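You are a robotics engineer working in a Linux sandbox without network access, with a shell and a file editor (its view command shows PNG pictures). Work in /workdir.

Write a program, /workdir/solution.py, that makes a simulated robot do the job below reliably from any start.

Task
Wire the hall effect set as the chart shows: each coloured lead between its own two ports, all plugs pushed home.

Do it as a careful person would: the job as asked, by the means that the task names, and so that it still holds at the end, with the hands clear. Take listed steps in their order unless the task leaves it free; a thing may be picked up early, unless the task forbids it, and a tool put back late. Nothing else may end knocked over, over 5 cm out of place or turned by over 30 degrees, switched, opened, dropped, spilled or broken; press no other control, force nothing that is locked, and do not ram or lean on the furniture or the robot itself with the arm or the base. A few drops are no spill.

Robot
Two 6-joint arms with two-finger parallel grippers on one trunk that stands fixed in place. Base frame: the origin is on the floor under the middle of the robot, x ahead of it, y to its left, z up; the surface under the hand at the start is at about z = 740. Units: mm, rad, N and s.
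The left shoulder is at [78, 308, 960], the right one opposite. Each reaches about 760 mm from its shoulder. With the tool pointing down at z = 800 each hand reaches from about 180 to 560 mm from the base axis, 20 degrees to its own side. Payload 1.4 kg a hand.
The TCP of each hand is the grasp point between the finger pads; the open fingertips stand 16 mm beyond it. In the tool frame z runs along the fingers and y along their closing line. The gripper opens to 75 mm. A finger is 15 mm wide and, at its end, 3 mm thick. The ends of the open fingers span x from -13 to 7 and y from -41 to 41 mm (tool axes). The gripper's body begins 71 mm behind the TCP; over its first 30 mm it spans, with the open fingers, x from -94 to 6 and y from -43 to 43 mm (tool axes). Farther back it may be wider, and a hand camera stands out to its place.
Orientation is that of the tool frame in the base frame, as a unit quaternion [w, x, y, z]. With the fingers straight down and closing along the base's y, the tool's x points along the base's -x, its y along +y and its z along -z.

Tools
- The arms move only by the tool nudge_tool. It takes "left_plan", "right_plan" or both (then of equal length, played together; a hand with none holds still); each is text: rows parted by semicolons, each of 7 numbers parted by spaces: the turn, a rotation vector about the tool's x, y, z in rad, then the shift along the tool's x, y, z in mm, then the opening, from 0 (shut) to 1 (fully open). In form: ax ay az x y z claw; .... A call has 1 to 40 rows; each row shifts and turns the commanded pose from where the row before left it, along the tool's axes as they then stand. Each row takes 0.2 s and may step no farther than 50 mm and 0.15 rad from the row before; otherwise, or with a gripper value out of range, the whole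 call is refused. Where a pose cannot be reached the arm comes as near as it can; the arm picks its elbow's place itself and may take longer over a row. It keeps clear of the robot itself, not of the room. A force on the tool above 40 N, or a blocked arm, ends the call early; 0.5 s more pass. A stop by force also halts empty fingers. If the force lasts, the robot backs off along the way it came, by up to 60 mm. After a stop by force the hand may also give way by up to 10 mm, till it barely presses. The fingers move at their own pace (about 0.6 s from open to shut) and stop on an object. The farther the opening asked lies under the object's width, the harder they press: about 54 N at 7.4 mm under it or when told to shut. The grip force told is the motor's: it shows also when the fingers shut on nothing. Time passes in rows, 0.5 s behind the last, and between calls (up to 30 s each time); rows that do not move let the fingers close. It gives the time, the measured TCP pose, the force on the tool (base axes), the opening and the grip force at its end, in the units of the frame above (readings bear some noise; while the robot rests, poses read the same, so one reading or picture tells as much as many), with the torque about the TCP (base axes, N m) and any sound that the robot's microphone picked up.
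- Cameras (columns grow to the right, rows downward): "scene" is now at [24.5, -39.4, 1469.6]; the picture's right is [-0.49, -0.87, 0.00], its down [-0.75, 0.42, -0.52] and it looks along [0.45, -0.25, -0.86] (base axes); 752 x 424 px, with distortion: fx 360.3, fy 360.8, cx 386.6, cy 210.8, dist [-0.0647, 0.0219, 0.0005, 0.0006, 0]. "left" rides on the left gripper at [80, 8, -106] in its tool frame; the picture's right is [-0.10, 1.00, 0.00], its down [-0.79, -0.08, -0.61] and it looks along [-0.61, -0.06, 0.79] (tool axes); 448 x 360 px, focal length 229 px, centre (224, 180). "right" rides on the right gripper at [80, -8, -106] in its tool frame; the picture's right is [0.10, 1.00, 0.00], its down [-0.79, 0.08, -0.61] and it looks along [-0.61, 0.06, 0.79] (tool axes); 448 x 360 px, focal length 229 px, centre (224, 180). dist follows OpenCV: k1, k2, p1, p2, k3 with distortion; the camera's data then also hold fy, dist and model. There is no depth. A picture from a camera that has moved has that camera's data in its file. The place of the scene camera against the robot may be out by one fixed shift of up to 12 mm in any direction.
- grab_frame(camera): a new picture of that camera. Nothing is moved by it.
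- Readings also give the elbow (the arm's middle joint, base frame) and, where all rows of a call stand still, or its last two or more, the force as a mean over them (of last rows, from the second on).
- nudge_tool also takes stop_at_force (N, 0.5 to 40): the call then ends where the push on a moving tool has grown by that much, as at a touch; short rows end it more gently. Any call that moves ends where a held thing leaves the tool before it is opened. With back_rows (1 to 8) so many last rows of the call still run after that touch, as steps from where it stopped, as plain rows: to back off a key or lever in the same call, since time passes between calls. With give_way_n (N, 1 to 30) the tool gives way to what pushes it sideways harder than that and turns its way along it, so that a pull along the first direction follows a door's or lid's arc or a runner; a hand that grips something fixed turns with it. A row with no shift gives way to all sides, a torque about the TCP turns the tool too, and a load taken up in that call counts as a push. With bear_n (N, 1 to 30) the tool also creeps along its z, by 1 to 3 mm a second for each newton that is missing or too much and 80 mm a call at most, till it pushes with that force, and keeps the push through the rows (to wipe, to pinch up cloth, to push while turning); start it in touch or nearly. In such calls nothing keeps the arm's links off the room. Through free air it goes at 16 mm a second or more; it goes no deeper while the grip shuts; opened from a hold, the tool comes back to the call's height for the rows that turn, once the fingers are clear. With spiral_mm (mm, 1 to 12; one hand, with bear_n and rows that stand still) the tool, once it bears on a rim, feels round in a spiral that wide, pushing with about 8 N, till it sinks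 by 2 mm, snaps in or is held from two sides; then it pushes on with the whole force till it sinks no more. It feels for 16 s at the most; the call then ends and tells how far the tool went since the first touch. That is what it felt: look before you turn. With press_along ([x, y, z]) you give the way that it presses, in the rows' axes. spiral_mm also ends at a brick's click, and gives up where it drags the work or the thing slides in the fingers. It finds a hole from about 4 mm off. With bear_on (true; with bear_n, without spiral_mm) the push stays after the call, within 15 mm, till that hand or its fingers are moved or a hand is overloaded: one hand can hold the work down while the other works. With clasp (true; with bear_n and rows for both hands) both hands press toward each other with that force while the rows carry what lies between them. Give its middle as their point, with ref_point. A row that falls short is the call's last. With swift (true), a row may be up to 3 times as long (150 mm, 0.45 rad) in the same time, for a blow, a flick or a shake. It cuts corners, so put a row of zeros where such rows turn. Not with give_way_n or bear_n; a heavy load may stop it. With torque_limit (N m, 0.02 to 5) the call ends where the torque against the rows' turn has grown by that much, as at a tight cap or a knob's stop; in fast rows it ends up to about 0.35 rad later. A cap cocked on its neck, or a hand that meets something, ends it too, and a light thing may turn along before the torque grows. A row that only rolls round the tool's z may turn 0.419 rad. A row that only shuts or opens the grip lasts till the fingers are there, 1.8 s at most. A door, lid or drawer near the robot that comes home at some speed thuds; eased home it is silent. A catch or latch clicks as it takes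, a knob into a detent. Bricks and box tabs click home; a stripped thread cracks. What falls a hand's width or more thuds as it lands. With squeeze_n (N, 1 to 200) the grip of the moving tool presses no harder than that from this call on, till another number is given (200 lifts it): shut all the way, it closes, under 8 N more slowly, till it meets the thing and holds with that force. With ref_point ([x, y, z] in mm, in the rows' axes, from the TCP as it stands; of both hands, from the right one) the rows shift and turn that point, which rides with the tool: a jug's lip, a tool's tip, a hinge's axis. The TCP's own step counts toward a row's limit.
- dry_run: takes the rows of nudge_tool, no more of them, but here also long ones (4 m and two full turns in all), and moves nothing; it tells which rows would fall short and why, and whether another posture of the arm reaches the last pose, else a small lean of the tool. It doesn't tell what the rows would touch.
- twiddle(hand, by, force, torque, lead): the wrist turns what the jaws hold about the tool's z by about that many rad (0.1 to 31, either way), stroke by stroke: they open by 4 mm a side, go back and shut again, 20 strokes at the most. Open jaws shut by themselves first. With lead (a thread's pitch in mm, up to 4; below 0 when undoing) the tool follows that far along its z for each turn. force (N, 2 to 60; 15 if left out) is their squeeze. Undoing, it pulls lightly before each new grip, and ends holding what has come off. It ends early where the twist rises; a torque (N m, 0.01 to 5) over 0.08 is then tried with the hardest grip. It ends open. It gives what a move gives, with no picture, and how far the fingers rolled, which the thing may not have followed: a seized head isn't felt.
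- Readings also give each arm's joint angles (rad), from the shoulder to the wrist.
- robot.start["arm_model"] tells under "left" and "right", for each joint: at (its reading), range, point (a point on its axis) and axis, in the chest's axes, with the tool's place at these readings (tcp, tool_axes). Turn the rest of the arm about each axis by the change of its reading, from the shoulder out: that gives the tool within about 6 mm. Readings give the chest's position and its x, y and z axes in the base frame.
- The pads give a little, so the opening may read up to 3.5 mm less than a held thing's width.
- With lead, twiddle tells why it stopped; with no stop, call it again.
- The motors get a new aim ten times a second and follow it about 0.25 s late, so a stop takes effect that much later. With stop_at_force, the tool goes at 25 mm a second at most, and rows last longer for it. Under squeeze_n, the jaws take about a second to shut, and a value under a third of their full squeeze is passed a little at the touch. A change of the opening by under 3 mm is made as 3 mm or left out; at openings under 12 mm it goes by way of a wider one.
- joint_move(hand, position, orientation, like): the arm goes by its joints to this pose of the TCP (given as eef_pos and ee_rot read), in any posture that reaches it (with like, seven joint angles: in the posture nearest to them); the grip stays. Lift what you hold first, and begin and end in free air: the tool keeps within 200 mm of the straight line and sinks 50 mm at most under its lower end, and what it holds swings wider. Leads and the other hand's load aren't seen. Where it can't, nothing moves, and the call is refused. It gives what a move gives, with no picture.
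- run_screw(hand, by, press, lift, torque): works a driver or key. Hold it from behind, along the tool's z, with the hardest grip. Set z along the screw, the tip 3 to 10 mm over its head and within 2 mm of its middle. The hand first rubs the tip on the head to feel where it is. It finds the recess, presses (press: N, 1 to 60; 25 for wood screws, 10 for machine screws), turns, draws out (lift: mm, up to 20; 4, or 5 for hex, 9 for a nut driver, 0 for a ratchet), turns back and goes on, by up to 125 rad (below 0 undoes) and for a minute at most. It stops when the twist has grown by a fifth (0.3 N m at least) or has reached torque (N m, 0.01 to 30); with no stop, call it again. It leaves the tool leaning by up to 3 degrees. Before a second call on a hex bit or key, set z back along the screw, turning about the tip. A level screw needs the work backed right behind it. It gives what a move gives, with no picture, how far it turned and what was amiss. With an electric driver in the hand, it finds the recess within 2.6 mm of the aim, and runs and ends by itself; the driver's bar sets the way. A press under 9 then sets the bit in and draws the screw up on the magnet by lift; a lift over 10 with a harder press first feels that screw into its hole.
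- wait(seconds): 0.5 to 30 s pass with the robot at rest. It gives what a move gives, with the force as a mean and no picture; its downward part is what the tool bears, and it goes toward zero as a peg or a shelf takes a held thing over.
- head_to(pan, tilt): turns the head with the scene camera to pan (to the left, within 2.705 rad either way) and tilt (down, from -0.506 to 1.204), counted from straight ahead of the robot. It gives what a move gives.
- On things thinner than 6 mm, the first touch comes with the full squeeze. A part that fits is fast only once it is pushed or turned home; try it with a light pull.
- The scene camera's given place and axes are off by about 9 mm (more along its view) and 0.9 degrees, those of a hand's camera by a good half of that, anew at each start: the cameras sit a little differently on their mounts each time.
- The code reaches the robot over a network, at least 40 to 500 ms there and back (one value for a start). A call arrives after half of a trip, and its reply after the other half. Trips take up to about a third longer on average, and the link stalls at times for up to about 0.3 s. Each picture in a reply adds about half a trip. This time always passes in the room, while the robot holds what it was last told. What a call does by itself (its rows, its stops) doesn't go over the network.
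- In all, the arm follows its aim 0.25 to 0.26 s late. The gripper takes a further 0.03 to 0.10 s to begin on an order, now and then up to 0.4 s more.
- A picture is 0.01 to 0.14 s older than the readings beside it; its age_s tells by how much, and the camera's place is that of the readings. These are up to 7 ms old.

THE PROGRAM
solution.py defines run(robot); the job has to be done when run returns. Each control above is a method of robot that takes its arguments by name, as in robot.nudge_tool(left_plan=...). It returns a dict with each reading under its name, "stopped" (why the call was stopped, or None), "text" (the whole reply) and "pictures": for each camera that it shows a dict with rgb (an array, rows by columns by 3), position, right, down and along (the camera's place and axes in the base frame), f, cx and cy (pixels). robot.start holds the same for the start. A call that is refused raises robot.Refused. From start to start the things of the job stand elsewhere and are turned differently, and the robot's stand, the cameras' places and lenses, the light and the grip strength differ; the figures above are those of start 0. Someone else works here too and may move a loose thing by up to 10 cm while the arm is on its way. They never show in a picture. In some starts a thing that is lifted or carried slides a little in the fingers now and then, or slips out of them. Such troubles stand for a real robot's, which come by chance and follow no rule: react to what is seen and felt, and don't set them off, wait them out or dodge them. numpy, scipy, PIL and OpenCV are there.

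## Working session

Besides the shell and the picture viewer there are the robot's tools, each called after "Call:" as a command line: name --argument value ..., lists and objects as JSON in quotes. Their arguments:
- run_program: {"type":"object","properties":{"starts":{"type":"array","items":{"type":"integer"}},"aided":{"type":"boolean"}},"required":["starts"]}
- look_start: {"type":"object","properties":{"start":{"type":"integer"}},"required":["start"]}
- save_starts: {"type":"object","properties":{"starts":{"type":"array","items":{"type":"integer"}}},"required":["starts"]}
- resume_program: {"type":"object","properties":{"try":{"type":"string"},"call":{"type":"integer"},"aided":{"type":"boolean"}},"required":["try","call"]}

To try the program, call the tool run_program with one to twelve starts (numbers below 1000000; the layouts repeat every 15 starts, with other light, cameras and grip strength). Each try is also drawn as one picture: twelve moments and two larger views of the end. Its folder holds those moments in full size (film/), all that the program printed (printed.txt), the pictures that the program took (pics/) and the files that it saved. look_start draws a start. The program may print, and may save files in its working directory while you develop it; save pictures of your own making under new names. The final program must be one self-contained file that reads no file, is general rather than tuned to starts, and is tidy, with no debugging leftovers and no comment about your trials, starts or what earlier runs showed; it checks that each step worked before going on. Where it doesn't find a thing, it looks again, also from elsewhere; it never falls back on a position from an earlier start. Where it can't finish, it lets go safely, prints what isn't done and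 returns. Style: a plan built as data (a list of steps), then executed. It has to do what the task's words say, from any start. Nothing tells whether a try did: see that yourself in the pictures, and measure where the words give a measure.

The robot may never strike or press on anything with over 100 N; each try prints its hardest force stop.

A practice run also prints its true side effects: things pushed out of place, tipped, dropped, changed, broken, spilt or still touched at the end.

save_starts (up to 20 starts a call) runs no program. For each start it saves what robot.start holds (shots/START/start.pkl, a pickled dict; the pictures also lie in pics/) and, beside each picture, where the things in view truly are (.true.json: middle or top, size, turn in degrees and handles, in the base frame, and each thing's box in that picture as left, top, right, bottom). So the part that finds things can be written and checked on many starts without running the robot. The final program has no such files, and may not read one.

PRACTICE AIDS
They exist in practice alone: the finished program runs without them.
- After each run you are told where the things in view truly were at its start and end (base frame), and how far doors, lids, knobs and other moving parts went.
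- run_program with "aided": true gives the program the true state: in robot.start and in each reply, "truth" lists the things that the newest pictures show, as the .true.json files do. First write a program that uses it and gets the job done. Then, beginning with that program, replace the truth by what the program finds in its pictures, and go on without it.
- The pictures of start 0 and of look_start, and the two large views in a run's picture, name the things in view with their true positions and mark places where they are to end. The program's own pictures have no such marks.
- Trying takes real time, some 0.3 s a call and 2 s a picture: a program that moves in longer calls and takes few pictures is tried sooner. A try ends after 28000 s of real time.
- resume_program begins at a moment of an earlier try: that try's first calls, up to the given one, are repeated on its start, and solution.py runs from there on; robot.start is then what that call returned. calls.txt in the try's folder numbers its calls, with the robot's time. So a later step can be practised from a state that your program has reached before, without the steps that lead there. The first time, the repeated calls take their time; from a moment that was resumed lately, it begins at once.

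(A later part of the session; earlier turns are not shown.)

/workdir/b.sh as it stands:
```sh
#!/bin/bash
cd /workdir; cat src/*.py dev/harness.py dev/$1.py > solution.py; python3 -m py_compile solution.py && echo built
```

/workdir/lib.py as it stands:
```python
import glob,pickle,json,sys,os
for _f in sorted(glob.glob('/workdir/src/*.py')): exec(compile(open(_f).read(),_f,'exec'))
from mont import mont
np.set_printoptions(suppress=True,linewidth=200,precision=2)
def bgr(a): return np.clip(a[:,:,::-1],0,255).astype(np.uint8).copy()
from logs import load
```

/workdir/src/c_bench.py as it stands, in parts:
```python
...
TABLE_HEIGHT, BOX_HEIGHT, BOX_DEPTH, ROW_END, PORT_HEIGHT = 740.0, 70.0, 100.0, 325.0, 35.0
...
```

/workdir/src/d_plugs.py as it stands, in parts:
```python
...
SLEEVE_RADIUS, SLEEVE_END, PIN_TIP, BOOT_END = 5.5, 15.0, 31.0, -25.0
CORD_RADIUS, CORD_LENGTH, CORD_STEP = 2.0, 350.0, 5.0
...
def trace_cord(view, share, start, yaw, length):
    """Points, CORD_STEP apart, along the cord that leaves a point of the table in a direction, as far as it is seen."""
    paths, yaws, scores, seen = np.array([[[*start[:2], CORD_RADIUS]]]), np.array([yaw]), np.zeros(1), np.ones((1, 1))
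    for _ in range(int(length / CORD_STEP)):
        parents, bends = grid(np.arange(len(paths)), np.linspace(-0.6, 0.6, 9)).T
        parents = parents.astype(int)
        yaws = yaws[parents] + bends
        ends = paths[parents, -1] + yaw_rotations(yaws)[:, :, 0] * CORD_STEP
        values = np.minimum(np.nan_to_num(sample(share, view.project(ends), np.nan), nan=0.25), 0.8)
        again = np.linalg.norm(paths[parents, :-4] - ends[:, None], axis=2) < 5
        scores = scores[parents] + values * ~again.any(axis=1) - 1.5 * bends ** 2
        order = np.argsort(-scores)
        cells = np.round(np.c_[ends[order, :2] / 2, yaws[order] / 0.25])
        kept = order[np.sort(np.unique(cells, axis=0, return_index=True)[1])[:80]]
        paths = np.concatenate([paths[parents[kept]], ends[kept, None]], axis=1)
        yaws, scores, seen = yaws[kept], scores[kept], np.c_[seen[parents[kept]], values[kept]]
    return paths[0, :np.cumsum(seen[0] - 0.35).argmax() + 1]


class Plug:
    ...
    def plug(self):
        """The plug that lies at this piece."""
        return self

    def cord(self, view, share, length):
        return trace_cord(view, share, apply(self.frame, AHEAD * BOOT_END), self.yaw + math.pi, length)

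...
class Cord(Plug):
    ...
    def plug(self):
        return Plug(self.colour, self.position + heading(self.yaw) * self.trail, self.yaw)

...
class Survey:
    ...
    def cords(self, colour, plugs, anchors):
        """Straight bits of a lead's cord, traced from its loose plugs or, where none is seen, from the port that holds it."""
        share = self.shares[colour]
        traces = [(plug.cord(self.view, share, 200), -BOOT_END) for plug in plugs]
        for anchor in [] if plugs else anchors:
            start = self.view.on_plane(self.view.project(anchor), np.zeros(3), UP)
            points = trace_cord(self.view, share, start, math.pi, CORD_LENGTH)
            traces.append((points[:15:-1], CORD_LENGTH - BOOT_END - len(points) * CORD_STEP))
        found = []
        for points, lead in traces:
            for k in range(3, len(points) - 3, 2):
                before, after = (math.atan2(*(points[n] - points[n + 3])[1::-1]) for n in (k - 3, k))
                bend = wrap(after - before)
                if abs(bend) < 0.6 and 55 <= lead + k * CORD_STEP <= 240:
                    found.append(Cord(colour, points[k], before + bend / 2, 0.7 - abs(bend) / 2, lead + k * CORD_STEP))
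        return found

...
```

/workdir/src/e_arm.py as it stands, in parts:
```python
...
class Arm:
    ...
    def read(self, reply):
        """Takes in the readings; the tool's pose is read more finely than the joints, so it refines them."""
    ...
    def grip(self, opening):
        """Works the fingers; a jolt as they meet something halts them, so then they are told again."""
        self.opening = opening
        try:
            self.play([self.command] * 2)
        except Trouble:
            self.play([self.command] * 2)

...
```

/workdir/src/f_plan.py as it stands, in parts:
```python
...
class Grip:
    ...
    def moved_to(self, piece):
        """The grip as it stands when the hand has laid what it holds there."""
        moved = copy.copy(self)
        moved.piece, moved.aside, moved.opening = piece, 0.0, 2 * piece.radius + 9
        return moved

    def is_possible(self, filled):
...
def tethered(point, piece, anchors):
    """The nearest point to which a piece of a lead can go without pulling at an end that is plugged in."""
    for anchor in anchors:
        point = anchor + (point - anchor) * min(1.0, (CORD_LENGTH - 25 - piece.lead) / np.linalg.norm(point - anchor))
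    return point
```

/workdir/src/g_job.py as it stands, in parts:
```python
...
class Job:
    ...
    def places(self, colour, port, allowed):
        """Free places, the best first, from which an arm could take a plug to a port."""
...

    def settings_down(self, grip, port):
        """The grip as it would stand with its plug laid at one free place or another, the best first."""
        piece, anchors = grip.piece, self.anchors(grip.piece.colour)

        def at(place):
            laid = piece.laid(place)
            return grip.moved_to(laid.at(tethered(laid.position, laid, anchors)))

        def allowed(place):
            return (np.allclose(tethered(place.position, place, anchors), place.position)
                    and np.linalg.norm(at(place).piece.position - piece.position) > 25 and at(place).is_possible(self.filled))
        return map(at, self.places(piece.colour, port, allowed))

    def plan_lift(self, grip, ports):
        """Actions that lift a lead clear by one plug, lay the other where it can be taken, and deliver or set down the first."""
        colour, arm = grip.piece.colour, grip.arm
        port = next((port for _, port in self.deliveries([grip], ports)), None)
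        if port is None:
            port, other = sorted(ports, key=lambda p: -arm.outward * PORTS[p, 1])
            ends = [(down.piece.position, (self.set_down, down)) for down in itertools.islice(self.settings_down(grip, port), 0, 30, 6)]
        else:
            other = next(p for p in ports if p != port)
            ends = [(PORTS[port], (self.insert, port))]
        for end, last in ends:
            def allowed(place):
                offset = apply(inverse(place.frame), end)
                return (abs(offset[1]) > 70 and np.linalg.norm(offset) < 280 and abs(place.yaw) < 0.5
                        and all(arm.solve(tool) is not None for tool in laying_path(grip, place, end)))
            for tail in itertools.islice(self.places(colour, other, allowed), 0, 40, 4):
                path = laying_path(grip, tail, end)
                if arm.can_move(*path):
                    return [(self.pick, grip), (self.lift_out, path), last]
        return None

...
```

View /workdir/v/a.png

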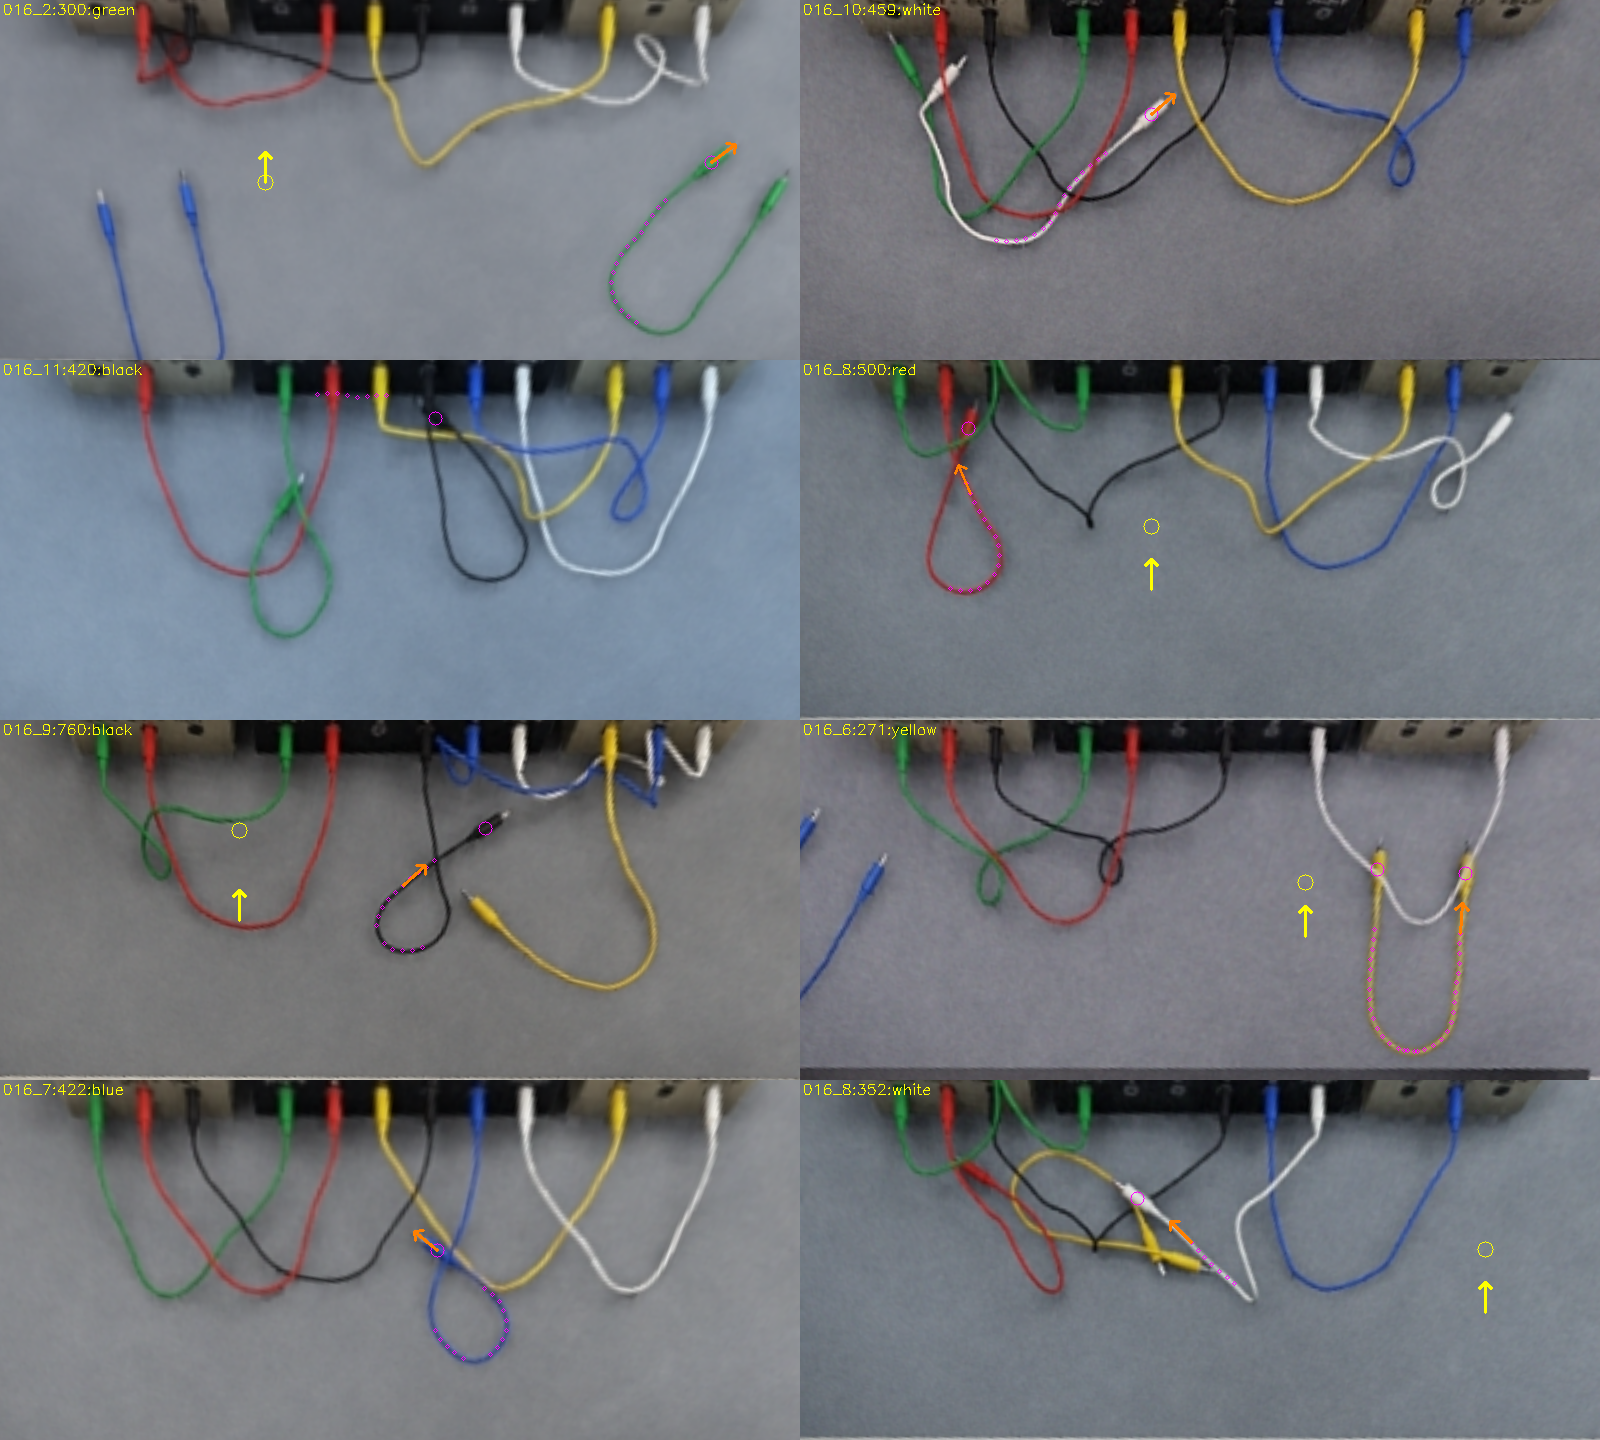

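```bash
cd /workdir && python3 - <<'E'
p='src/d_plugs.py'; s=open(p).read()
s=s.replace('''        again = np.linalg.norm(''','''        values *= (ends[:, 0] < -12) | (np.abs(ends[:, 1]) > ROW_END + 12)
        again = np.linalg.norm(''')
s=s.replace('''traced from its loose plugs or, where none is seen, from the port that holds it."""''','''traced from its loose plugs and, less surely, from the port that holds it."""''')
s=s.replace("(plug.cord(self.view, share, 200), -BOOT_END) for plug in plugs]","(plug.cord(self.view, share, 200), -BOOT_END, 0.7) for plug in plugs]")
s=s.replace("for anchor in [] if plugs else anchors:","for anchor in anchors:")
s=s.replace("len(points) * CORD_STEP))\n","len(points) * CORD_STEP, 0.3))\n")
s=s.replace("for points, lead in traces:","for points, lead, trust in traces:").replace("0.7 - abs(bend) / 2, lead + k","trust - abs(bend) / 2, lead + k")
open(p,'w').write(s)
E
python3 tpl.py 016_11:420:black 016_2:417:green 016_10:305:green 016_9:373:blue 016_3:263:white 016_8:422:yellow; python3 tp.py 2>&1 | tail -8
```

```text
016_11:420:black 1.5s [2] [('pick', 'right black cord at -99, -100, turned 29 lead 100.0 tilt 0.25 back False risk 0.6'), ('draw_out', 'right black cord at -165, 164, turned 0 lead 100.0 tilt 0.25 back False risk 0.6')]
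016_2:417:green 1.3s [0] [('pick', 'left green plug at -91, 105, turned -53 lead 0.0 tilt 0.7 back False risk 4.4'), ('insert', '')]
016_10:305:green 1.4s [0] [('pick', 'right green cord at -156, 255, turned 80 lead 60.0 tilt 0.45 back False risk 1.9'), ('draw_out', 'right green cord at -179, -90, turned 0 lead 60.0 tilt 0.45 back False risk 1.9')]
016_9:373:blue 1.6s [10] [('pick', 'right blue cord at -147, -193, turned -58 lead 130.0 tilt 0.25 back False risk 0.6'), ('draw_out', 'right blue cord at -161, -220, turned 0 lead 130.0 tilt 0.25 back False risk 0.6')]
016_3:263:white 2.3s [8, 11] [('pick', 'left white plug at -119, 13, turned -77 lead 0.0 tilt 0.5 back False risk 3.0'), ('lift_out', ''), ('insert', '')]
016_8:422:yellow 0.9s [5, 9] [('pick', 'left yellow plug at -153, 15, turned -106 lead 0.0 tilt 0.5 back False risk 0.7'), ('lift_out', ''), ('insert', '')]
```

View /workdir/v/a.png

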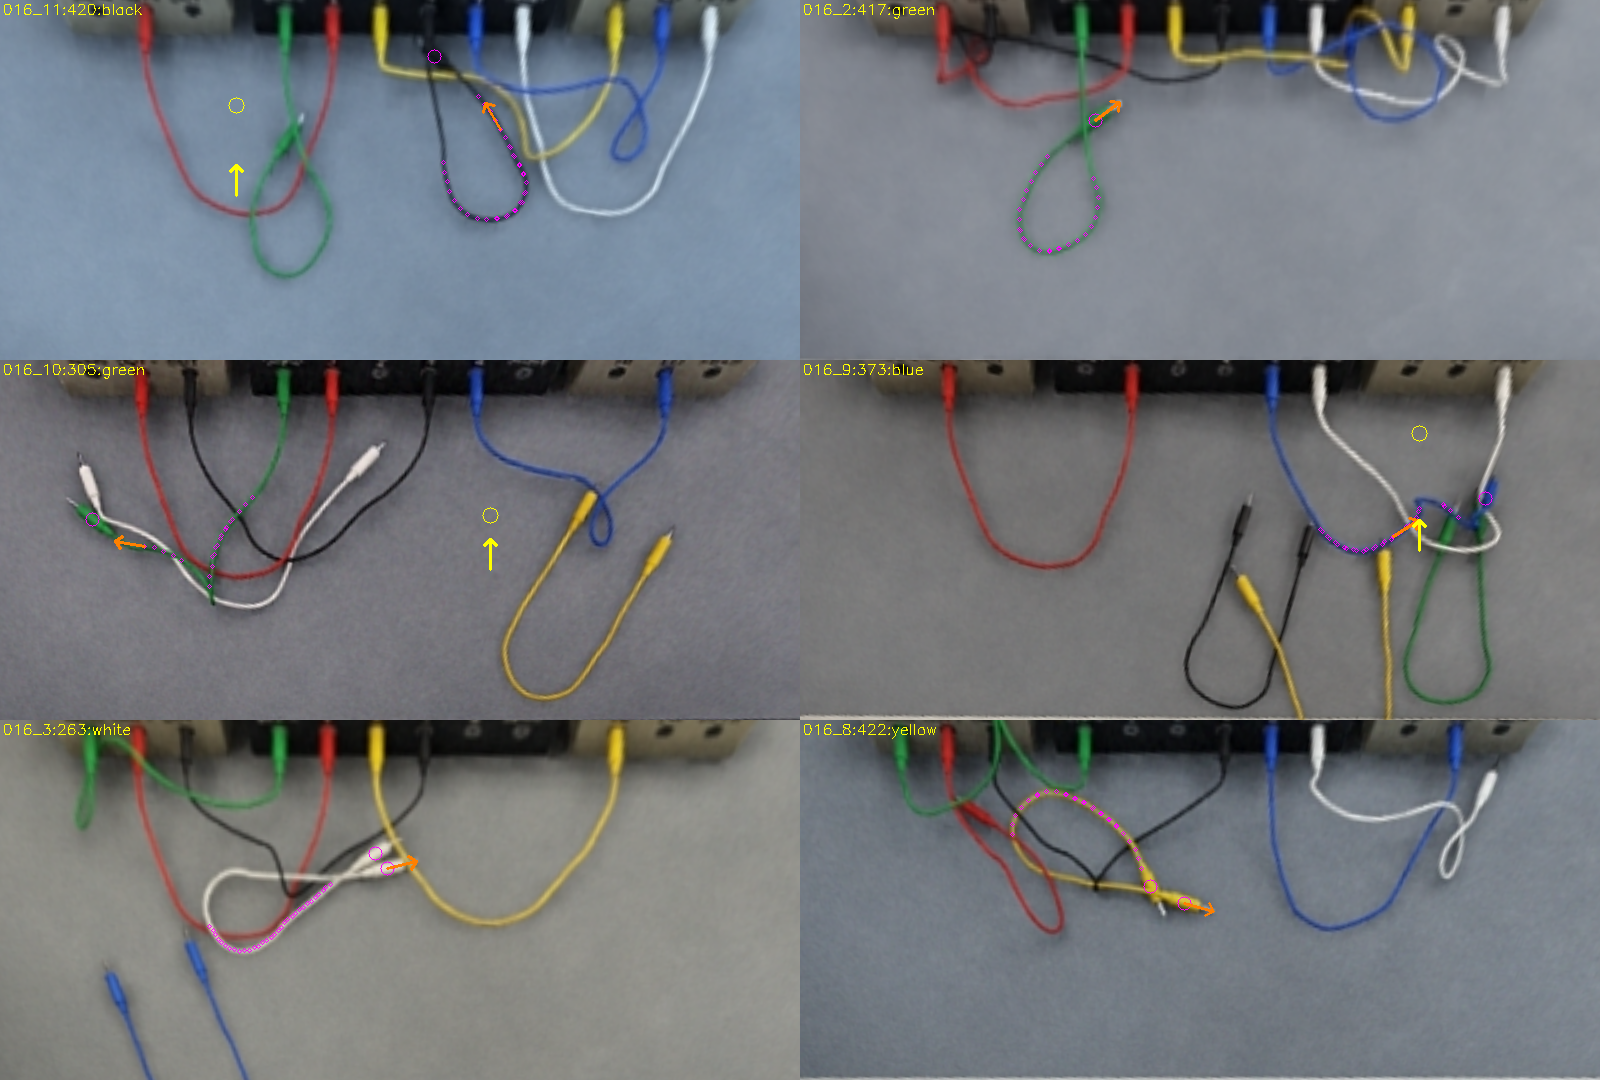

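```bash
cd /workdir && python3 - <<'E'
p='src/g_job.py'; s=open(p).read()
a=s.index("    def settings_down("); b=s.index("    def plan_lift(")
s=s[:a]+'''    def settings_down(self, grip, port):
        """The grip as it would stand with its plug laid at one free place or another, the best first.

        A cord that is held too near its plugged end for any of them is taken toward them as far as it goes.
        """
        piece, anchors = grip.piece, self.anchors(grip.piece.colour)

        def at(place):
            laid = piece.laid(place)
            return grip.moved_to(laid.at(tethered(laid.position, laid, anchors)))

        def allowed(place, short):
            down = at(place)
            return (np.linalg.norm((down.piece.plug().position - place.position)[:2]) < short
                    and np.linalg.norm(down.piece.position - piece.position) > 25 and down.is_possible(self.filled))
        for short in (15, 300) if piece.lead else (1,):
            yield from map(at, self.places(piece.colour, port, lambda place: allowed(place, short)))

'''+s[b:]
open(p,'w').write(s)
E
python3 tpl.py 016_11:420:black 016_9:373:blue 016_9:760:black && ./b.sh m1 && rm -rf /tmp/src_017 && cp -r src /tmp/src_017
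```

```text
016_11:420:black 1.5s [2] [('pick', 'right black cord at -99, -100, turned 29 lead 100.0 tilt 0.25 back False risk 0.6'), ('draw_out', 'right black cord at -237, 30, turned 0 lead 100.0 tilt 0.25 back False risk 0.6')]
016_9:373:blue 1.6s [10] [('pick', 'right blue cord at -147, -193, turned -58 lead 130.0 tilt 0.25 back False risk 0.6'), ('draw_out', 'right blue cord at -230, -99, turned -26 lead 130.0 tilt 0.25 back False risk 0.6')]
016_9:760:black 1.7s [2] [('pick', 'left black cord at -136, -3, turned -48 lead 100.0 tilt 0.45 back False risk 0.6'), ('draw_out', 'left black cord at -233, 45, turned 0 lead 100.0 tilt 0.45 back False risk 0.6')]
built
```

Call:
run_program --starts '[12,13,14,17,23,24,25,26,15,16]' --aided true

```text
start 12: the program ran to its end; ended at 968 s after 572 calls; force stops 0; side effects: none; picture: runs/017_start12/film.png
truly, at the start (base frame, mm): blue lead middle [327.0, 316.0, 743.0]; blue plug middle [442.0, 357.0, 745.0], turned -91.0 degrees; blue plug middle [441.0, 272.0, 745.0], turned -91.0 degrees; red lead middle [332.0, 159.0, 743.0]; red plug middle [427.0, 236.0, 745.0], turned -71.0 degrees; red plug middle [454.0, 156.0, 745.0], turned -71.0 degrees; white lead middle [300.0, -59.0, 743.0]; white plug middle [401.0, 10.0, 745.0], turned -76.0 degrees; white plug middle [422.0, -73.0, 745.0], turned -76.0 degrees; black lead middle [379.0, -73.0, 743.0]; black plug middle [492.0, -30.0, 745.0], turned -88.0 degrees; black plug middle [495.0, -114.0, 745.0], turned -91.0 degrees; yellow lead middle [329.0, -188.0, 743.0]; yellow plug middle [450.0, -179.0, 745.0], turned -106.0 degrees; yellow plug middle [427.0, -261.0, 745.0], turned -106.0 degrees; green lead middle [254.0,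 -276.0, 742.0]
truly, at the end (base frame, mm): blue lead middle [495.0, -186.0, 761.0]; blue plug middle [543.0, -255.0, 776.0], turned -90.0 degrees; blue plug middle [543.0, -78.0, 776.0], turned -90.0 degrees; red lead middle [436.0, 147.0, 756.0]; red plug middle [543.0, 235.0, 776.0], turned -90.0 degrees; red plug middle [543.0, 57.0, 776.0], turned -90.0 degrees; white lead middle [436.0, -210.0, 758.0]; white plug middle [543.0, -123.0, 776.0], turned -90.0 degrees; white plug middle [543.0, -300.0, 776.0], turned -91.0 degrees; black lead middle [496.0, 69.0, 769.0]; black plug middle [543.0, -33.0, 776.0], turned -90.0 degrees; black plug middle [543.0, 189.0, 776.0], turned -89.0 degrees; yellow lead middle [443.0, -99.0, 758.0]; yellow plug middle [543.0, 12.0, 776.0], turned -90.0 degrees; yellow plug middle [543.0, -210.0, 776.0], turned -90.0 degrees; green lead middle [459.0, 205.0, 764.0]
             
                                                                                          
                                                                                          
                                                                                          
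                                                                                          
                                                                                          
                                                                                          
                                                                                          
                                                                                          
                                                                                          
                                                                                          
                                                                                          
                                                                                          
                                                                                          
                                                                                          
                                                                                          
                                                                                          
                                                                                          
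                                                                                          
                                                                                          
                                                                                          
                                                                                          
                                                                                          
                                                                                          
                                                                                          
                                                                                          
                                                                                          
                                                                                          
FILLED 12 time 968 calls 572

start 13: the program ran to its end; ended at 889 s after 496 calls; force stops 0; side effects: none; picture: runs/017_start13/film.png
truly, at the start (base frame, mm): blue lead middle [273.0, 139.0, 742.0]; blue plug middle [345.0, 238.0, 745.0], turned -56.0 degrees; blue plug middle [392.0, 168.0, 745.0], turned -56.0 degrees; red lead middle [379.0, 57.0, 743.0]; red plug middle [471.0, 120.0, 745.0], turned -83.0 degrees; red plug middle [511.0, 38.0, 745.0], turned -79.0 degrees; white lead middle [392.0, 41.0, 743.0]; white plug middle [521.0, 67.0, 745.0], turned -92.0 degrees; white plug middle [490.0, -7.0, 745.0], turned -95.0 degrees; black lead middle [369.0, -70.0, 743.0]; black plug middle [489.0, -93.0, 745.0], turned -121.0 degrees; black plug middle [445.0, -166.0, 745.0], turned -121.0 degrees; yellow lead middle [369.0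, -357.0, 743.0]; yellow plug middle [466.0, -284.0, 745.0], turned -68.0 degrees; yellow plug middle [492.0, -364.0, 745.0], turned -76.0 degrees; green lead middle [344.0, -470.0, 743.0]
truly, at the end (base frame, mm): blue lead middle [457.0, -269.0, 761.0]; blue plug middle [543.0, -355.0, 776.0], turned -91.0 degrees; blue plug middle [543.0, -178.0, 776.0], turned -90.0 degrees; red lead middle [437.0, 48.0, 756.0]; red plug middle [543.0, 135.0, 776.0], turned -90.0 degrees; red plug middle [543.0, -43.0, 776.0], turned -90.0 degrees; white lead middle [491.0, -336.0, 767.0]; white plug middle [542.0, -400.0, 776.0], turned -90.0 degrees; white plug middle [543.0, -223.0, 776.0], turned -90.0 degrees; black lead middle [443.0, -23.0, 759.0]; black plug middle [543.0, 90.0, 776.0], turned -91.0 degrees; black plug middle [543.0, -133.0, 776.0], turned -90.0 degrees; yellow lead middle [462.0, -200.0, 761.0]; yellow plug middle [543.0, -310.0, 776.0], turned -90.0 degrees; yellow plug middle [543.0, -88.0, 776.0], turned -90.0 degrees; green lead middle [451.0, 95.0, 771.0]
             
                                                                                          
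                                                                                          
                                                                                          
                                                                                          
                                                                                          
                                                                                          
                                                                                          
                                                                                          
                                                                                          
                                                                                          
                                                                                          
                                                                                          
                                                                                          
                                                                                          
                                                                                          
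                                                                                          
                                                                                          
                                                                                          
                                                                                          
                                                                                          
                                                                                          
                                                                                          
                                                                                          
                                                                                          
                                                                                          
                                                                                          
                                                                                          
FILLED 12 time 888 calls 496

start 14: the program ran to its end; ended at 659 s after 399 calls; force stops 0; side effects: none; picture: runs/017_start14/film.png
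truly, at the start (base frame, mm): blue lead middle [259.0, 91.0, 742.0]; blue plug middle [338.0, 184.0, 745.0], turned -61.0 degrees; blue plug middle [380.0, 110.0, 745.0], turned -61.0 degrees; red lead middle [293.0, -35.0, 744.0]; red plug middle [392.0, 35.0, 745.0], turned -75.0 degrees; red plug middle [415.0, -47.0, 745.0], turned -76.0 degrees; white lead middle [351.0, -49.0, 743.0]; white plug middle [468.0, -10.0, 745.0], turned -92.0 degrees; white plug middle [463.0, -95.0, 745.0], turned -92.0 degrees; black lead middle [388.0, -243.0, 743.0]; black plug middle [509.0, -223.0, 745.0], turned -101.0 degrees; black plug middle [492.0, -307.0, 745.0], turned -100.0 degrees; yellow lead middle [308.0, -212.0, 743.0]; yellow plug middle [427.0, -180.0, 745.0], turned -94.0 degrees; yellow plug middle [418.0, -264.0, 745.0], turned -99.0 degrees; green lead middle [249.0, -418.0, 742.0]
truly, at the end (base frame, mm): blue lead middle [438.0, -272.0, 765.0]; blue plug middle [543.0, -355.0, 776.0], turned 90.0 degrees; blue plug middle [543.0, -178.0, 776.0], turned -90.0 degrees; red lead middle [437.0, 50.0, 757.0]; red plug middle [543.0, 135.0, 776.0], turned -90.0 degrees; red plug middle [543.0, -43.0, 776.0], turned -90.0 degrees; white lead middle [459.0, -303.0, 756.0]; white plug middle [543.0, -400.0, 776.0], turned -90.0 degrees; white plug middle [542.0, -223.0, 776.0], turned -90.0 degrees; black lead middle [468.0, -16.0, 768.0]; black plug middle [543.0, -132.0, 776.0], turned -91.0 degrees; black plug middle [543.0, 90.0, 776.0], turned -89.0 degrees; yellow lead middle [446.0, -205.0, 762.0]; yellow plug middle [543.0, -88.0, 776.0], turned 90.0 degrees; yellow plug middle [543.0, -310.0, 776.0], turned -90.0 degrees; green lead middle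 [455.0, 95.0, 770.0]
             
                                                                                          
                                                                                          
                                                                                          
                                                                                          
                                                                                          
                                                                                          
                                                                                          
                                                                                          
                                                                                          
                                                                                          
                                                                                          
                                                                                          
                                                                                          
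                                                                                          
                                                                                          
                                                                                          
                                                                                          
                                                                                          
                                                                                          
                                                                                          
                                                                                          
                                                                                          
                                                                                          
                                                                                          
                                                                                          
                                                                                          
                                                                                          
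FILLED 12 time 659 calls 399

start 17: the program ran to its end; ended at 650 s after 375 calls; force stops 0; side effects: none; picture: runs/017_start17/film.png
truly, at the start (base frame, mm): blue lead middle [269.0, 215.0, 742.0]; blue plug middle [370.0, 283.0, 745.0], turned -77.0 degrees; blue plug middle [390.0, 200.0, 745.0], turned -77.0 degrees; red lead middle [337.0, 72.0, 743.0]; red plug middle [436.0, 144.0, 745.0], turned -72.0 degrees; red plug middle [459.0, 64.0, 745.0], turned -79.0 degrees; white lead middle [366.0, 59.0, 743.0]; white plug middle [481.0, 103.0, 745.0], turned -90.0 degrees; white plug middle [480.0, 18.0, 745.0], turned -85.0 degrees; black lead middle [385.0, -69.0, 743.0]; black plug middle [494.0, -15.0, 745.0], turned -84.0 degrees; black plug middle [503.0, -99.0, 745.0], turned -84.0 degrees; yellow lead middle [309.0, -154.0, 743.0]; yellow plug middle [431.0, -154.0, 745.0], turned -110.0 degrees; yellow plug middle [402.0, -233.0, 745.0], turned -110.0 degrees; green lead middle [321.0, -292.0, 743.0]
truly, at the end (base frame, mm): blue lead middle [489.0, -209.0, 762.0]; blue plug middle [543.0, -78.0, 776.0], turned -90.0 degrees; blue plug middle [543.0, -255.0, 776.0], turned -90.0 degrees; red lead middle [463.0, 162.0, 761.0]; red plug middle [543.0, 58.0, 776.0], turned -90.0 degrees; red plug middle [543.0, 235.0, 776.0], turned -90.0 degrees; white lead middle [505.0, -236.0, 758.0]; white plug middle [543.0, -123.0, 776.0], turned -90.0 degrees; white plug middle [543.0, -300.0, 776.0], turned -90.0 degrees; black lead middle [481.0, 100.0, 773.0]; black plug middle [543.0, -32.0, 776.0], turned -91.0 degrees; black plug middle [543.0, 190.0, 776.0], turned -90.0 degrees; yellow lead middle [461.0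, -95.0, 768.0]; yellow plug middle [543.0, -210.0, 776.0], turned -90.0 degrees; yellow plug middle [543.0, 12.0, 776.0], turned -90.0 degrees; green lead middle [476.0, 194.0, 764.0]
             
                                                                                          
                                                                                          
                                                                                          
                                                                                          
                                                                                          
                                                                                          
                                                                                          
                                                                                          
                                                                                          
                                                                                          
                                                                                          
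                                                                                          
                                                                                          
                                                                                          
                                                                                          
                                                                                          
                                                                                          
                                                                                          
                                                                                          
                                                                                          
                                                                                          
                                                                                          
                                                                                          
                                                                                          
                                                                                          
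                                                                                          
                                                                                          
FILLED 12 time 650 calls 375

start 23: the program ran to its end; ended at 939 s after 581 calls; force stops 1, the hardest at 42 N; side effects: none; picture: runs/017_start23/film.png
truly, at the start (base frame, mm): blue lead middle [336.0, 244.0, 744.0]; blue plug middle [427.0, 331.0, 745.0], turned -65.0 degrees; blue plug middle [455.0, 248.0, 746.0], turned -64.0 degrees; red lead middle [386.0, 180.0, 743.0]; red plug middle [508.0, 211.0, 745.0], turned -94.0 degrees; red plug middle [492.0, 128.0, 745.0], turned -95.0 degrees; white lead middle [354.0, 108.0, 743.0]; white plug middle [471.0, 74.0, 745.0], turned -125.0 degrees; white plug middle [422.0, 6.0, 745.0], turned -126.0 degrees; black lead middle [379.0, -113.0, 743.0]; black plug middle [492.0, -65.0, 745.0], turned -87.0 degrees; black plug middle [496.0, -150.0, 745.0], turned -87.0 degrees; yellow lead middle [261.0, -199.0, 743.0]; yellow plug middle [372.0, -146.0, 746.0], turned -86.0 degrees; yellow plug middle [378.0, -235.0, 745.0], turned -86.0 degrees; green lead middle [319.0, -302.0, 743.0]
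truly, at the end (base frame, mm): blue lead middle [437.0, -213.0, 757.0]; blue plug middle [543.0, -128.0, 776.0], turned -90.0 degrees; blue plug middle [543.0, -305.0, 776.0], turned -90.0 degrees; red lead middle [437.0, 105.0, 759.0]; red plug middle [542.0, 185.0, 776.0], turned -90.0 degrees; red plug middle [543.0, 7.0, 776.0], turned -90.0 degrees; white lead middle [511.0, -305.0, 768.0]; white plug middle [543.0, -173.0, 776.0], turned -89.0 degrees; white plug middle [543.0, -350.0, 776.0], turned 90.0 degrees; black lead middle [464.0, 34.0, 767.0]; black plug middle [543.0, -83.0, 776.0], turned -90.0 degrees; black plug middle [543.0, 140.0, 776.0], turned -89.0 degrees; yellow lead middle [485.0, -165.0, 768.0]; yellow plug middle [543.0, -260.0, 776.0], turned -85.0 degrees; yellow plug middle [543.0, -38.0, 776.0], turned -90.0 degrees; green lead middle [500.0, 166.0, 765.0]
             
                                                                                          
                                                                                          
                                                                                          
                                                                                          
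                                                                                          
                                                                                          
                                                                                          
                                                                                          
                                                                                          
                                                                                          
                                                                                          
                                                                                          
                                                                                          
                                                                                          
                                                                                          
                                                                                          
                                                                                          
                                                                                          
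                                                                                          
                                                                                          
                                                                                          
                                                                                          
                                                                                          
                                                                                          
                                                                                          
                                                                                          
                                                                                          
FILLED 12 time 938 calls 581

start 24: the program ran to its end; ended at 1550 s after 790 calls; force stops 3, the hardest at 40 N; side effects: none; picture: runs/017_start24/film.png
truly, at the start (base frame, mm): blue lead middle [322.0, 158.0, 743.0]; blue plug middle [443.0, 170.0, 745.0], turned -105.0 degrees; blue plug middle [422.0, 88.0, 745.0], turned -105.0 degrees; red lead middle [327.0, 26.0, 743.0]; red plug middle [445.0, 35.0, 745.0], turned -106.0 degrees; red plug middle [427.0, -51.0, 745.0], turned -108.0 degrees; white lead middle [374.0, -60.0, 743.0]; white plug middle [483.0, -8.0, 745.0], turned -90.0 degrees; white plug middle [492.0, -93.0, 745.0], turned -86.0 degrees; black lead middle [307.0, -151.0, 743.0]; black plug middle [428.0, -139.0, 745.0], turned -105.0 degrees; black plug middle [406.0, -222.0, 745.0], turned -105.0 degrees; yellow lead middle [259.0, -248.0, 743.0]; yellow plug middle [362.0, -181.0, 746.0], turned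 -77.0 degrees; yellow plug middle [380.0, -264.0, 745.0], turned -77.0 degrees; green lead middle [308.0, -372.0, 743.0]
truly, at the end (base frame, mm): blue lead middle [438.0, -267.0, 767.0]; blue plug middle [543.0, -355.0, 776.0], turned 90.0 degrees; blue plug middle [543.0, -178.0, 776.0], turned -90.0 degrees; red lead middle [511.0, 96.0, 771.0]; red plug middle [543.0, -42.0, 776.0], turned -90.0 degrees; red plug middle [543.0, 135.0, 776.0], turned -90.0 degrees; white lead middle [457.0, -295.0, 766.0]; white plug middle [543.0, -400.0, 776.0], turned -90.0 degrees; white plug middle [543.0, -223.0, 776.0], turned -90.0 degrees; black lead middle [444.0, -38.0, 773.0]; black plug middle [538.0, 89.0, 776.0], turned -89.0 degrees; black plug middle [543.0, -133.0, 776.0], turned -90.0 degrees; yellow lead middle [441.0, -200.0, 781.0]; yellow plug middle [543.0, -88.0, 776.0], turned -90.0 degrees; yellow plug middle [543.0, -310.0, 776.0], turned -90.0 degrees; green lead middle [436.0, 91.0, 758.0]
            
                                                                                          
                                                                                          
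                                                                                          
                                                                                          
                                                                                          
                                                                                          
                                                                                          
                                                                                          
                                                                                          
                                                                                          
                                                                                          
                                                                                          
                                                                                          
                                                                                          
                                                                                          
                                                                                          
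                                                                                          
                                                                                          
                                                                                          
                                                                                          
                                                                                          
                                                                                          
                                                                                          
                                                                                          
                                                                                          
                                                                                          
                                                                                          
FILLED 11 time 1550 calls 790

start 25: the program ran to its end; ended at 690 s after 384 calls; force stops 0; side effects: none; picture: runs/017_start25/film.png
truly, at the start (base frame, mm): blue lead middle [351.0, 282.0, 743.0]; blue plug middle [472.0, 290.0, 745.0], turned -106.0 degrees; blue plug middle [448.0, 209.0, 745.0], turned -106.0 degrees; red lead middle [325.0, 125.0, 743.0]; red plug middle [438.0, 172.0, 745.0], turned -88.0 degrees; red plug middle [441.0, 87.0, 745.0], turned -88.0 degrees; white lead middle [250.0, -80.0, 743.0]; white plug middle [372.0, -83.0, 745.0], turned -113.0 degrees; white plug middle [340.0, -163.0, 745.0], turned -112.0 degrees; black lead middle [332.0, -53.0, 743.0]; black plug middle [447.0, -12.0, 745.0], turned -91.0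 degrees; black plug middle [445.0, -97.0, 745.0], turned -90.0 degrees; yellow lead middle [276.0, -269.0, 743.0]; yellow plug middle [396.0, -292.0, 745.0], turned -121.0 degrees; yellow plug middle [351.0, -364.0, 745.0], turned -121.0 degrees; green lead middle [319.0, -498.0, 743.0]
truly, at the end (base frame, mm): blue lead middle [409.0, -269.0, 760.0]; blue plug middle [493.0, -355.0, 776.0], turned -91.0 degrees; blue plug middle [493.0, -178.0, 776.0], turned -90.0 degrees; red lead middle [419.0, 50.0, 773.0]; red plug middle [493.0, 135.0, 776.0], turned -90.0 degrees; red plug middle [493.0, -43.0, 776.0], turned 88.0 degrees; white lead middle [388.0, -318.0, 766.0]; white plug middle [493.0, -400.0, 776.0], turned 90.0 degrees; white plug middle [493.0, -223.0, 776.0], turned -90.0 degrees; black lead middle [394.0, -26.0, 756.0]; black plug middle [493.0, 90.0, 776.0], turned -90.0 degrees; black plug middle [493.0, -133.0, 776.0], turned -90.0 degrees; yellow lead middle [393.0, -199.0, 759.0]; yellow plug middle [493.0, -88.0, 776.0], turned -90.0 degrees; yellow plug middle [493.0, -310.0, 776.0], turned -90.0 degrees; green lead middle [400.0, 92.0, 768.0]
             
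                                                                                          
                                                                                          
                                                                                          
                                                                                          
                                                                                          
                                                                                          
                                                                                          
                                                                                          
                                                                                          
                                                                                          
                                                                                          
                                                                                          
                                                                                          
                                                                                          
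                                                                                          
                                                                                          
                                                                                          
                                                                                          
                                                                                          
                                                                                          
                                                                                          
                                                                                          
                                                                                          
                                                                                          
                                                                                          
                                                                                          
                                                                                          
FILLED 12 time 689 calls 384

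start 26: the program ran to its end; ended at 694 s after 429 calls; force stops 0; side effects: none; picture: runs/017_start26/film.png
truly, at the start (base frame, mm): blue lead middle [261.0, 218.0, 742.0]; blue plug middle [379.0, 248.0, 745.0], turned -96.0 degrees; blue plug middle [370.0, 164.0, 745.0], turned -96.0 degrees; red lead middle [378.0, 43.0, 743.0]; red plug middle [500.0, 43.0, 745.0], turned -110.0 degrees; red plug middle [470.0, -37.0, 745.0], turned -110.0 degrees; white lead middle [387.0, -146.0, 743.0]; white plug middle [494.0, -87.0, 745.0], turned -81.0 degrees; white plug middle [507.0, -171.0, 745.0], turned -81.0 degrees; black lead middle [311.0, -117.0, 744.0]; black plug middle [431.0, -140.0, 746.0], turned -122.0 degrees; black plug middle [387.0, -213.0, 746.0], turned -121.0 degrees; yellow lead middle [369.0, -258.0, 745.0]; yellow plug middle [486.0, -233.0, 745.0], turned -98.0 degrees; yellow plug middle [475.0, -317.0, 745.0], turned -98.0 degrees; green lead middle [252.0, -354.0, 742.0]
truly, at the end (base frame, mm): blue lead middle [451.0, -270.0, 774.0]; blue plug middle [543.0, -355.0, 776.0], turned -91.0 degrees; blue plug middle [543.0, -178.0, 776.0], turned -90.0 degrees; red lead middle [437.0, 46.0, 757.0]; red plug middle [543.0, 135.0, 776.0], turned -90.0 degrees; red plug middle [543.0, -43.0, 776.0], turned -90.0 degrees; white lead middle [458.0, -302.0, 761.0]; white plug middle [543.0, -400.0, 776.0], turned -90.0 degrees; white plug middle [543.0, -223.0, 776.0], turned -90.0 degrees; black lead middle [444.0, -17.0, 763.0]; black plug middle [543.0, 90.0, 776.0], turned -91.0 degrees; black plug middle [543.0, -133.0, 776.0], turned 90.0 degrees; yellow lead middle [444.0, -197.0, 757.0]; yellow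 plug middle [543.0, -88.0, 776.0], turned -90.0 degrees; yellow plug middle [543.0, -310.0, 776.0], turned -90.0 degrees; green lead middle [462.0, 110.0, 764.0]
             
                                                                                          
                                                                                          
                                                                                          
                                                                                          
                                                                                          
                                                                                          
                                                                                          
                                                                                          
                                                                                          
                                                                                          
                                                                                          
                                                                                          
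                                                                                          
                                                                                          
                                                                                          
                                                                                          
                                                                                          
                                                                                          
                                                                                          
                                                                                          
                                                                                          
                                                                                          
                                                                                          
                                                                                          
                                                                                          
                                                                                          
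                                                                                          
FILLED 12 time 694 calls 429

start 15: the program ran to its end; ended at 1043 s after 650 calls; force stops 8, the hardest at 40 N; side effects: none; picture: runs/017_start15/film.png
truly, at the start (base frame, mm): blue lead middle [335.0, 130.0, 743.0]; blue plug middle [448.0, 176.0, 745.0], turned -88.0 degrees; blue plug middle [450.0, 91.0, 745.0], turned -88.0 degrees; red lead middle [342.0, 29.0, 743.0]; red plug middle [463.0, 48.0, 745.0], turned -101.0 degrees; red plug middle [446.0, -35.0, 745.0], turned -101.0 degrees; white lead middle [318.0, -25.0, 743.0]; white plug middle [436.0, 4.0, 745.0], turned -97.0 degrees; white plug middle [426.0, -81.0, 745.0], turned -97.0 degrees; black lead middle [395.0, -143.0, 743.0]; black plug middle [510.0, -101.0, 745.0], turned -91.0 degrees; black plug middle [509.0, -186.0, 745.0], turned -91.0 degrees; yellow lead middle [289.0, -243.0, 743.0]; yellow plug middle [408.0, -271.0, 745.0], turned -124.0 degrees; yellow plug middle [361.0, -342.0, 746.0], turned -123.0 degrees; green lead middle [376.0, -367.0, 743.0]
truly, at the end (base frame, mm): blue lead middle [437.0, -260.0, 760.0]; blue plug middle [543.0, -178.0, 776.0], turned 90.0 degrees; blue plug middle [543.0, -355.0, 776.0], turned -90.0 degrees; red lead middle [467.0, 74.0, 773.0]; red plug middle [543.0, 135.0, 776.0], turned 90.0 degrees; red plug middle [543.0, -43.0, 776.0], turned -90.0 degrees; white lead middle [521.0, -307.0, 771.0]; white plug middle [543.0, -223.0, 776.0], turned -90.0 degrees; white plug middle [543.0, -400.0, 776.0], turned -90.0 degrees; black lead middle [443.0, -20.0, 758.0]; black plug middle [543.0, 90.0, 776.0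], turned -89.0 degrees; black plug middle [543.0, -132.0, 776.0], turned -90.0 degrees; yellow lead middle [446.0, -192.0, 763.0]; yellow plug middle [543.0, -310.0, 776.0], turned -90.0 degrees; yellow plug middle [543.0, -88.0, 776.0], turned 91.0 degrees; green lead middle [462.0, 110.0, 767.0]
            
                                                                                          
                                                                                          
                                                                                          
                                                                                          
                                                                                          
                                                                                          
                                                                                          
                                                                                          
                                                                                          
                                                                                          
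                                                                                          
                                                                                          
                                                                                          
                                                                                          
                                                                                          
                                                                                          
                                                                                          
                                                                                          
                                                                                          
                                                                                          
                                                                                          
                                                                                          
                                                                                          
                                                                                          
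                                                                                          
                                                                                          
                                                                                          
FILLED 12 time 1043 calls 650

start 16: the program ran to its end; ended at 2457 s after 1523 calls; force stops 7, the hardest at 40 N; side effects: none; picture: runs/017_start16/film.png
truly, at the start (base frame, mm): blue lead middle [303.0, 270.0, 743.0]; blue plug middle [404.0, 339.0, 745.0], turned -76.0 degrees; blue plug middle [424.0, 256.0, 745.0], turned -76.0 degrees; red lead middle [293.0, 134.0, 743.0]; red plug middle [390.0, 207.0, 745.0], turned -74.0 degrees; red plug middle [414.0, 125.0, 745.0], turned -74.0 degrees; white lead middle [299.0, 14.0, 743.0]; white plug middle [415.0, 51.0, 745.0], turned -93.0 degrees; white plug middle [412.0, -34.0, 745.0], turned -93.0 degrees; black lead middle [253.0, -126.0, 743.0]; black plug middle [370.0, -88.0, 745.0], turned -92.0 degrees; black plug middle [366.0, -173.0, 745.0], turned -92.0 degrees; yellow lead middle [321.0, -278.0, 743.0]; yellow plug middle [438.0, -242.0, 745.0], turned -93.0 degrees; yellow plug middle [433.0, -327.0, 745.0], turned -93.0 degrees; green lead middle [328.0, -394.0, 743.0]
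truly, at the end (base frame, mm): blue lead middle [430.0, -224.0, 773.0]; blue plug middle [493.0, -128.0, 776.0], turned -90.0 degrees; blue plug middle [493.0, -305.0, 776.0], turned 90.0 degrees; red lead middle [386.0, 97.0, 757.0]; red plug middle [493.0, 185.0, 776.0], turned -90.0 degrees; red plug middle [493.0, 7.0, 776.0], turned -90.0 degrees; white lead middle [352.0, -198.0, 754.0]; white plug middle [367.0, -218.0, 750.0], turned -167.0 degrees; white plug middle [488.0, -173.0, 776.0], turned -90.0 degrees; black lead middle [395.0, 28.0, 770.0]; black plug middle [492.0, -83.0, 776.0], turned -90.0 degrees; black plug middle [488.0, 140.0, 776.0], turned 90.0 degrees; yellow lead middle [416.0, -147.0, 764.0]; yellow plug middle [492.0, -260.0, 776.0], turned -90.0 degrees; yellow plug middle [493.0, -38.0, 776.0], turned -90.0 degrees; green lead middle [439.0, 149.0, 765.0]
            
                                                                                          
                                                                                          
                                                                                          
                                                                                          
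                                                                                          
                                                                                          
                                                                                          
                                                                                          
                                                                                          
                                                                                          
                                                                                          
                                                                                          
                                                                                          
                                                                                          
                                                                                          
                                                                                          
                                                                                          
                                                                                          
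                                                                                          
                                                                                          
                                                                                          
                                                                                          
                                                                                          
                                                                                          
                                                                                          
                                                                                          
                                                                                          
FILLED 9 time 2456 calls 1523
```

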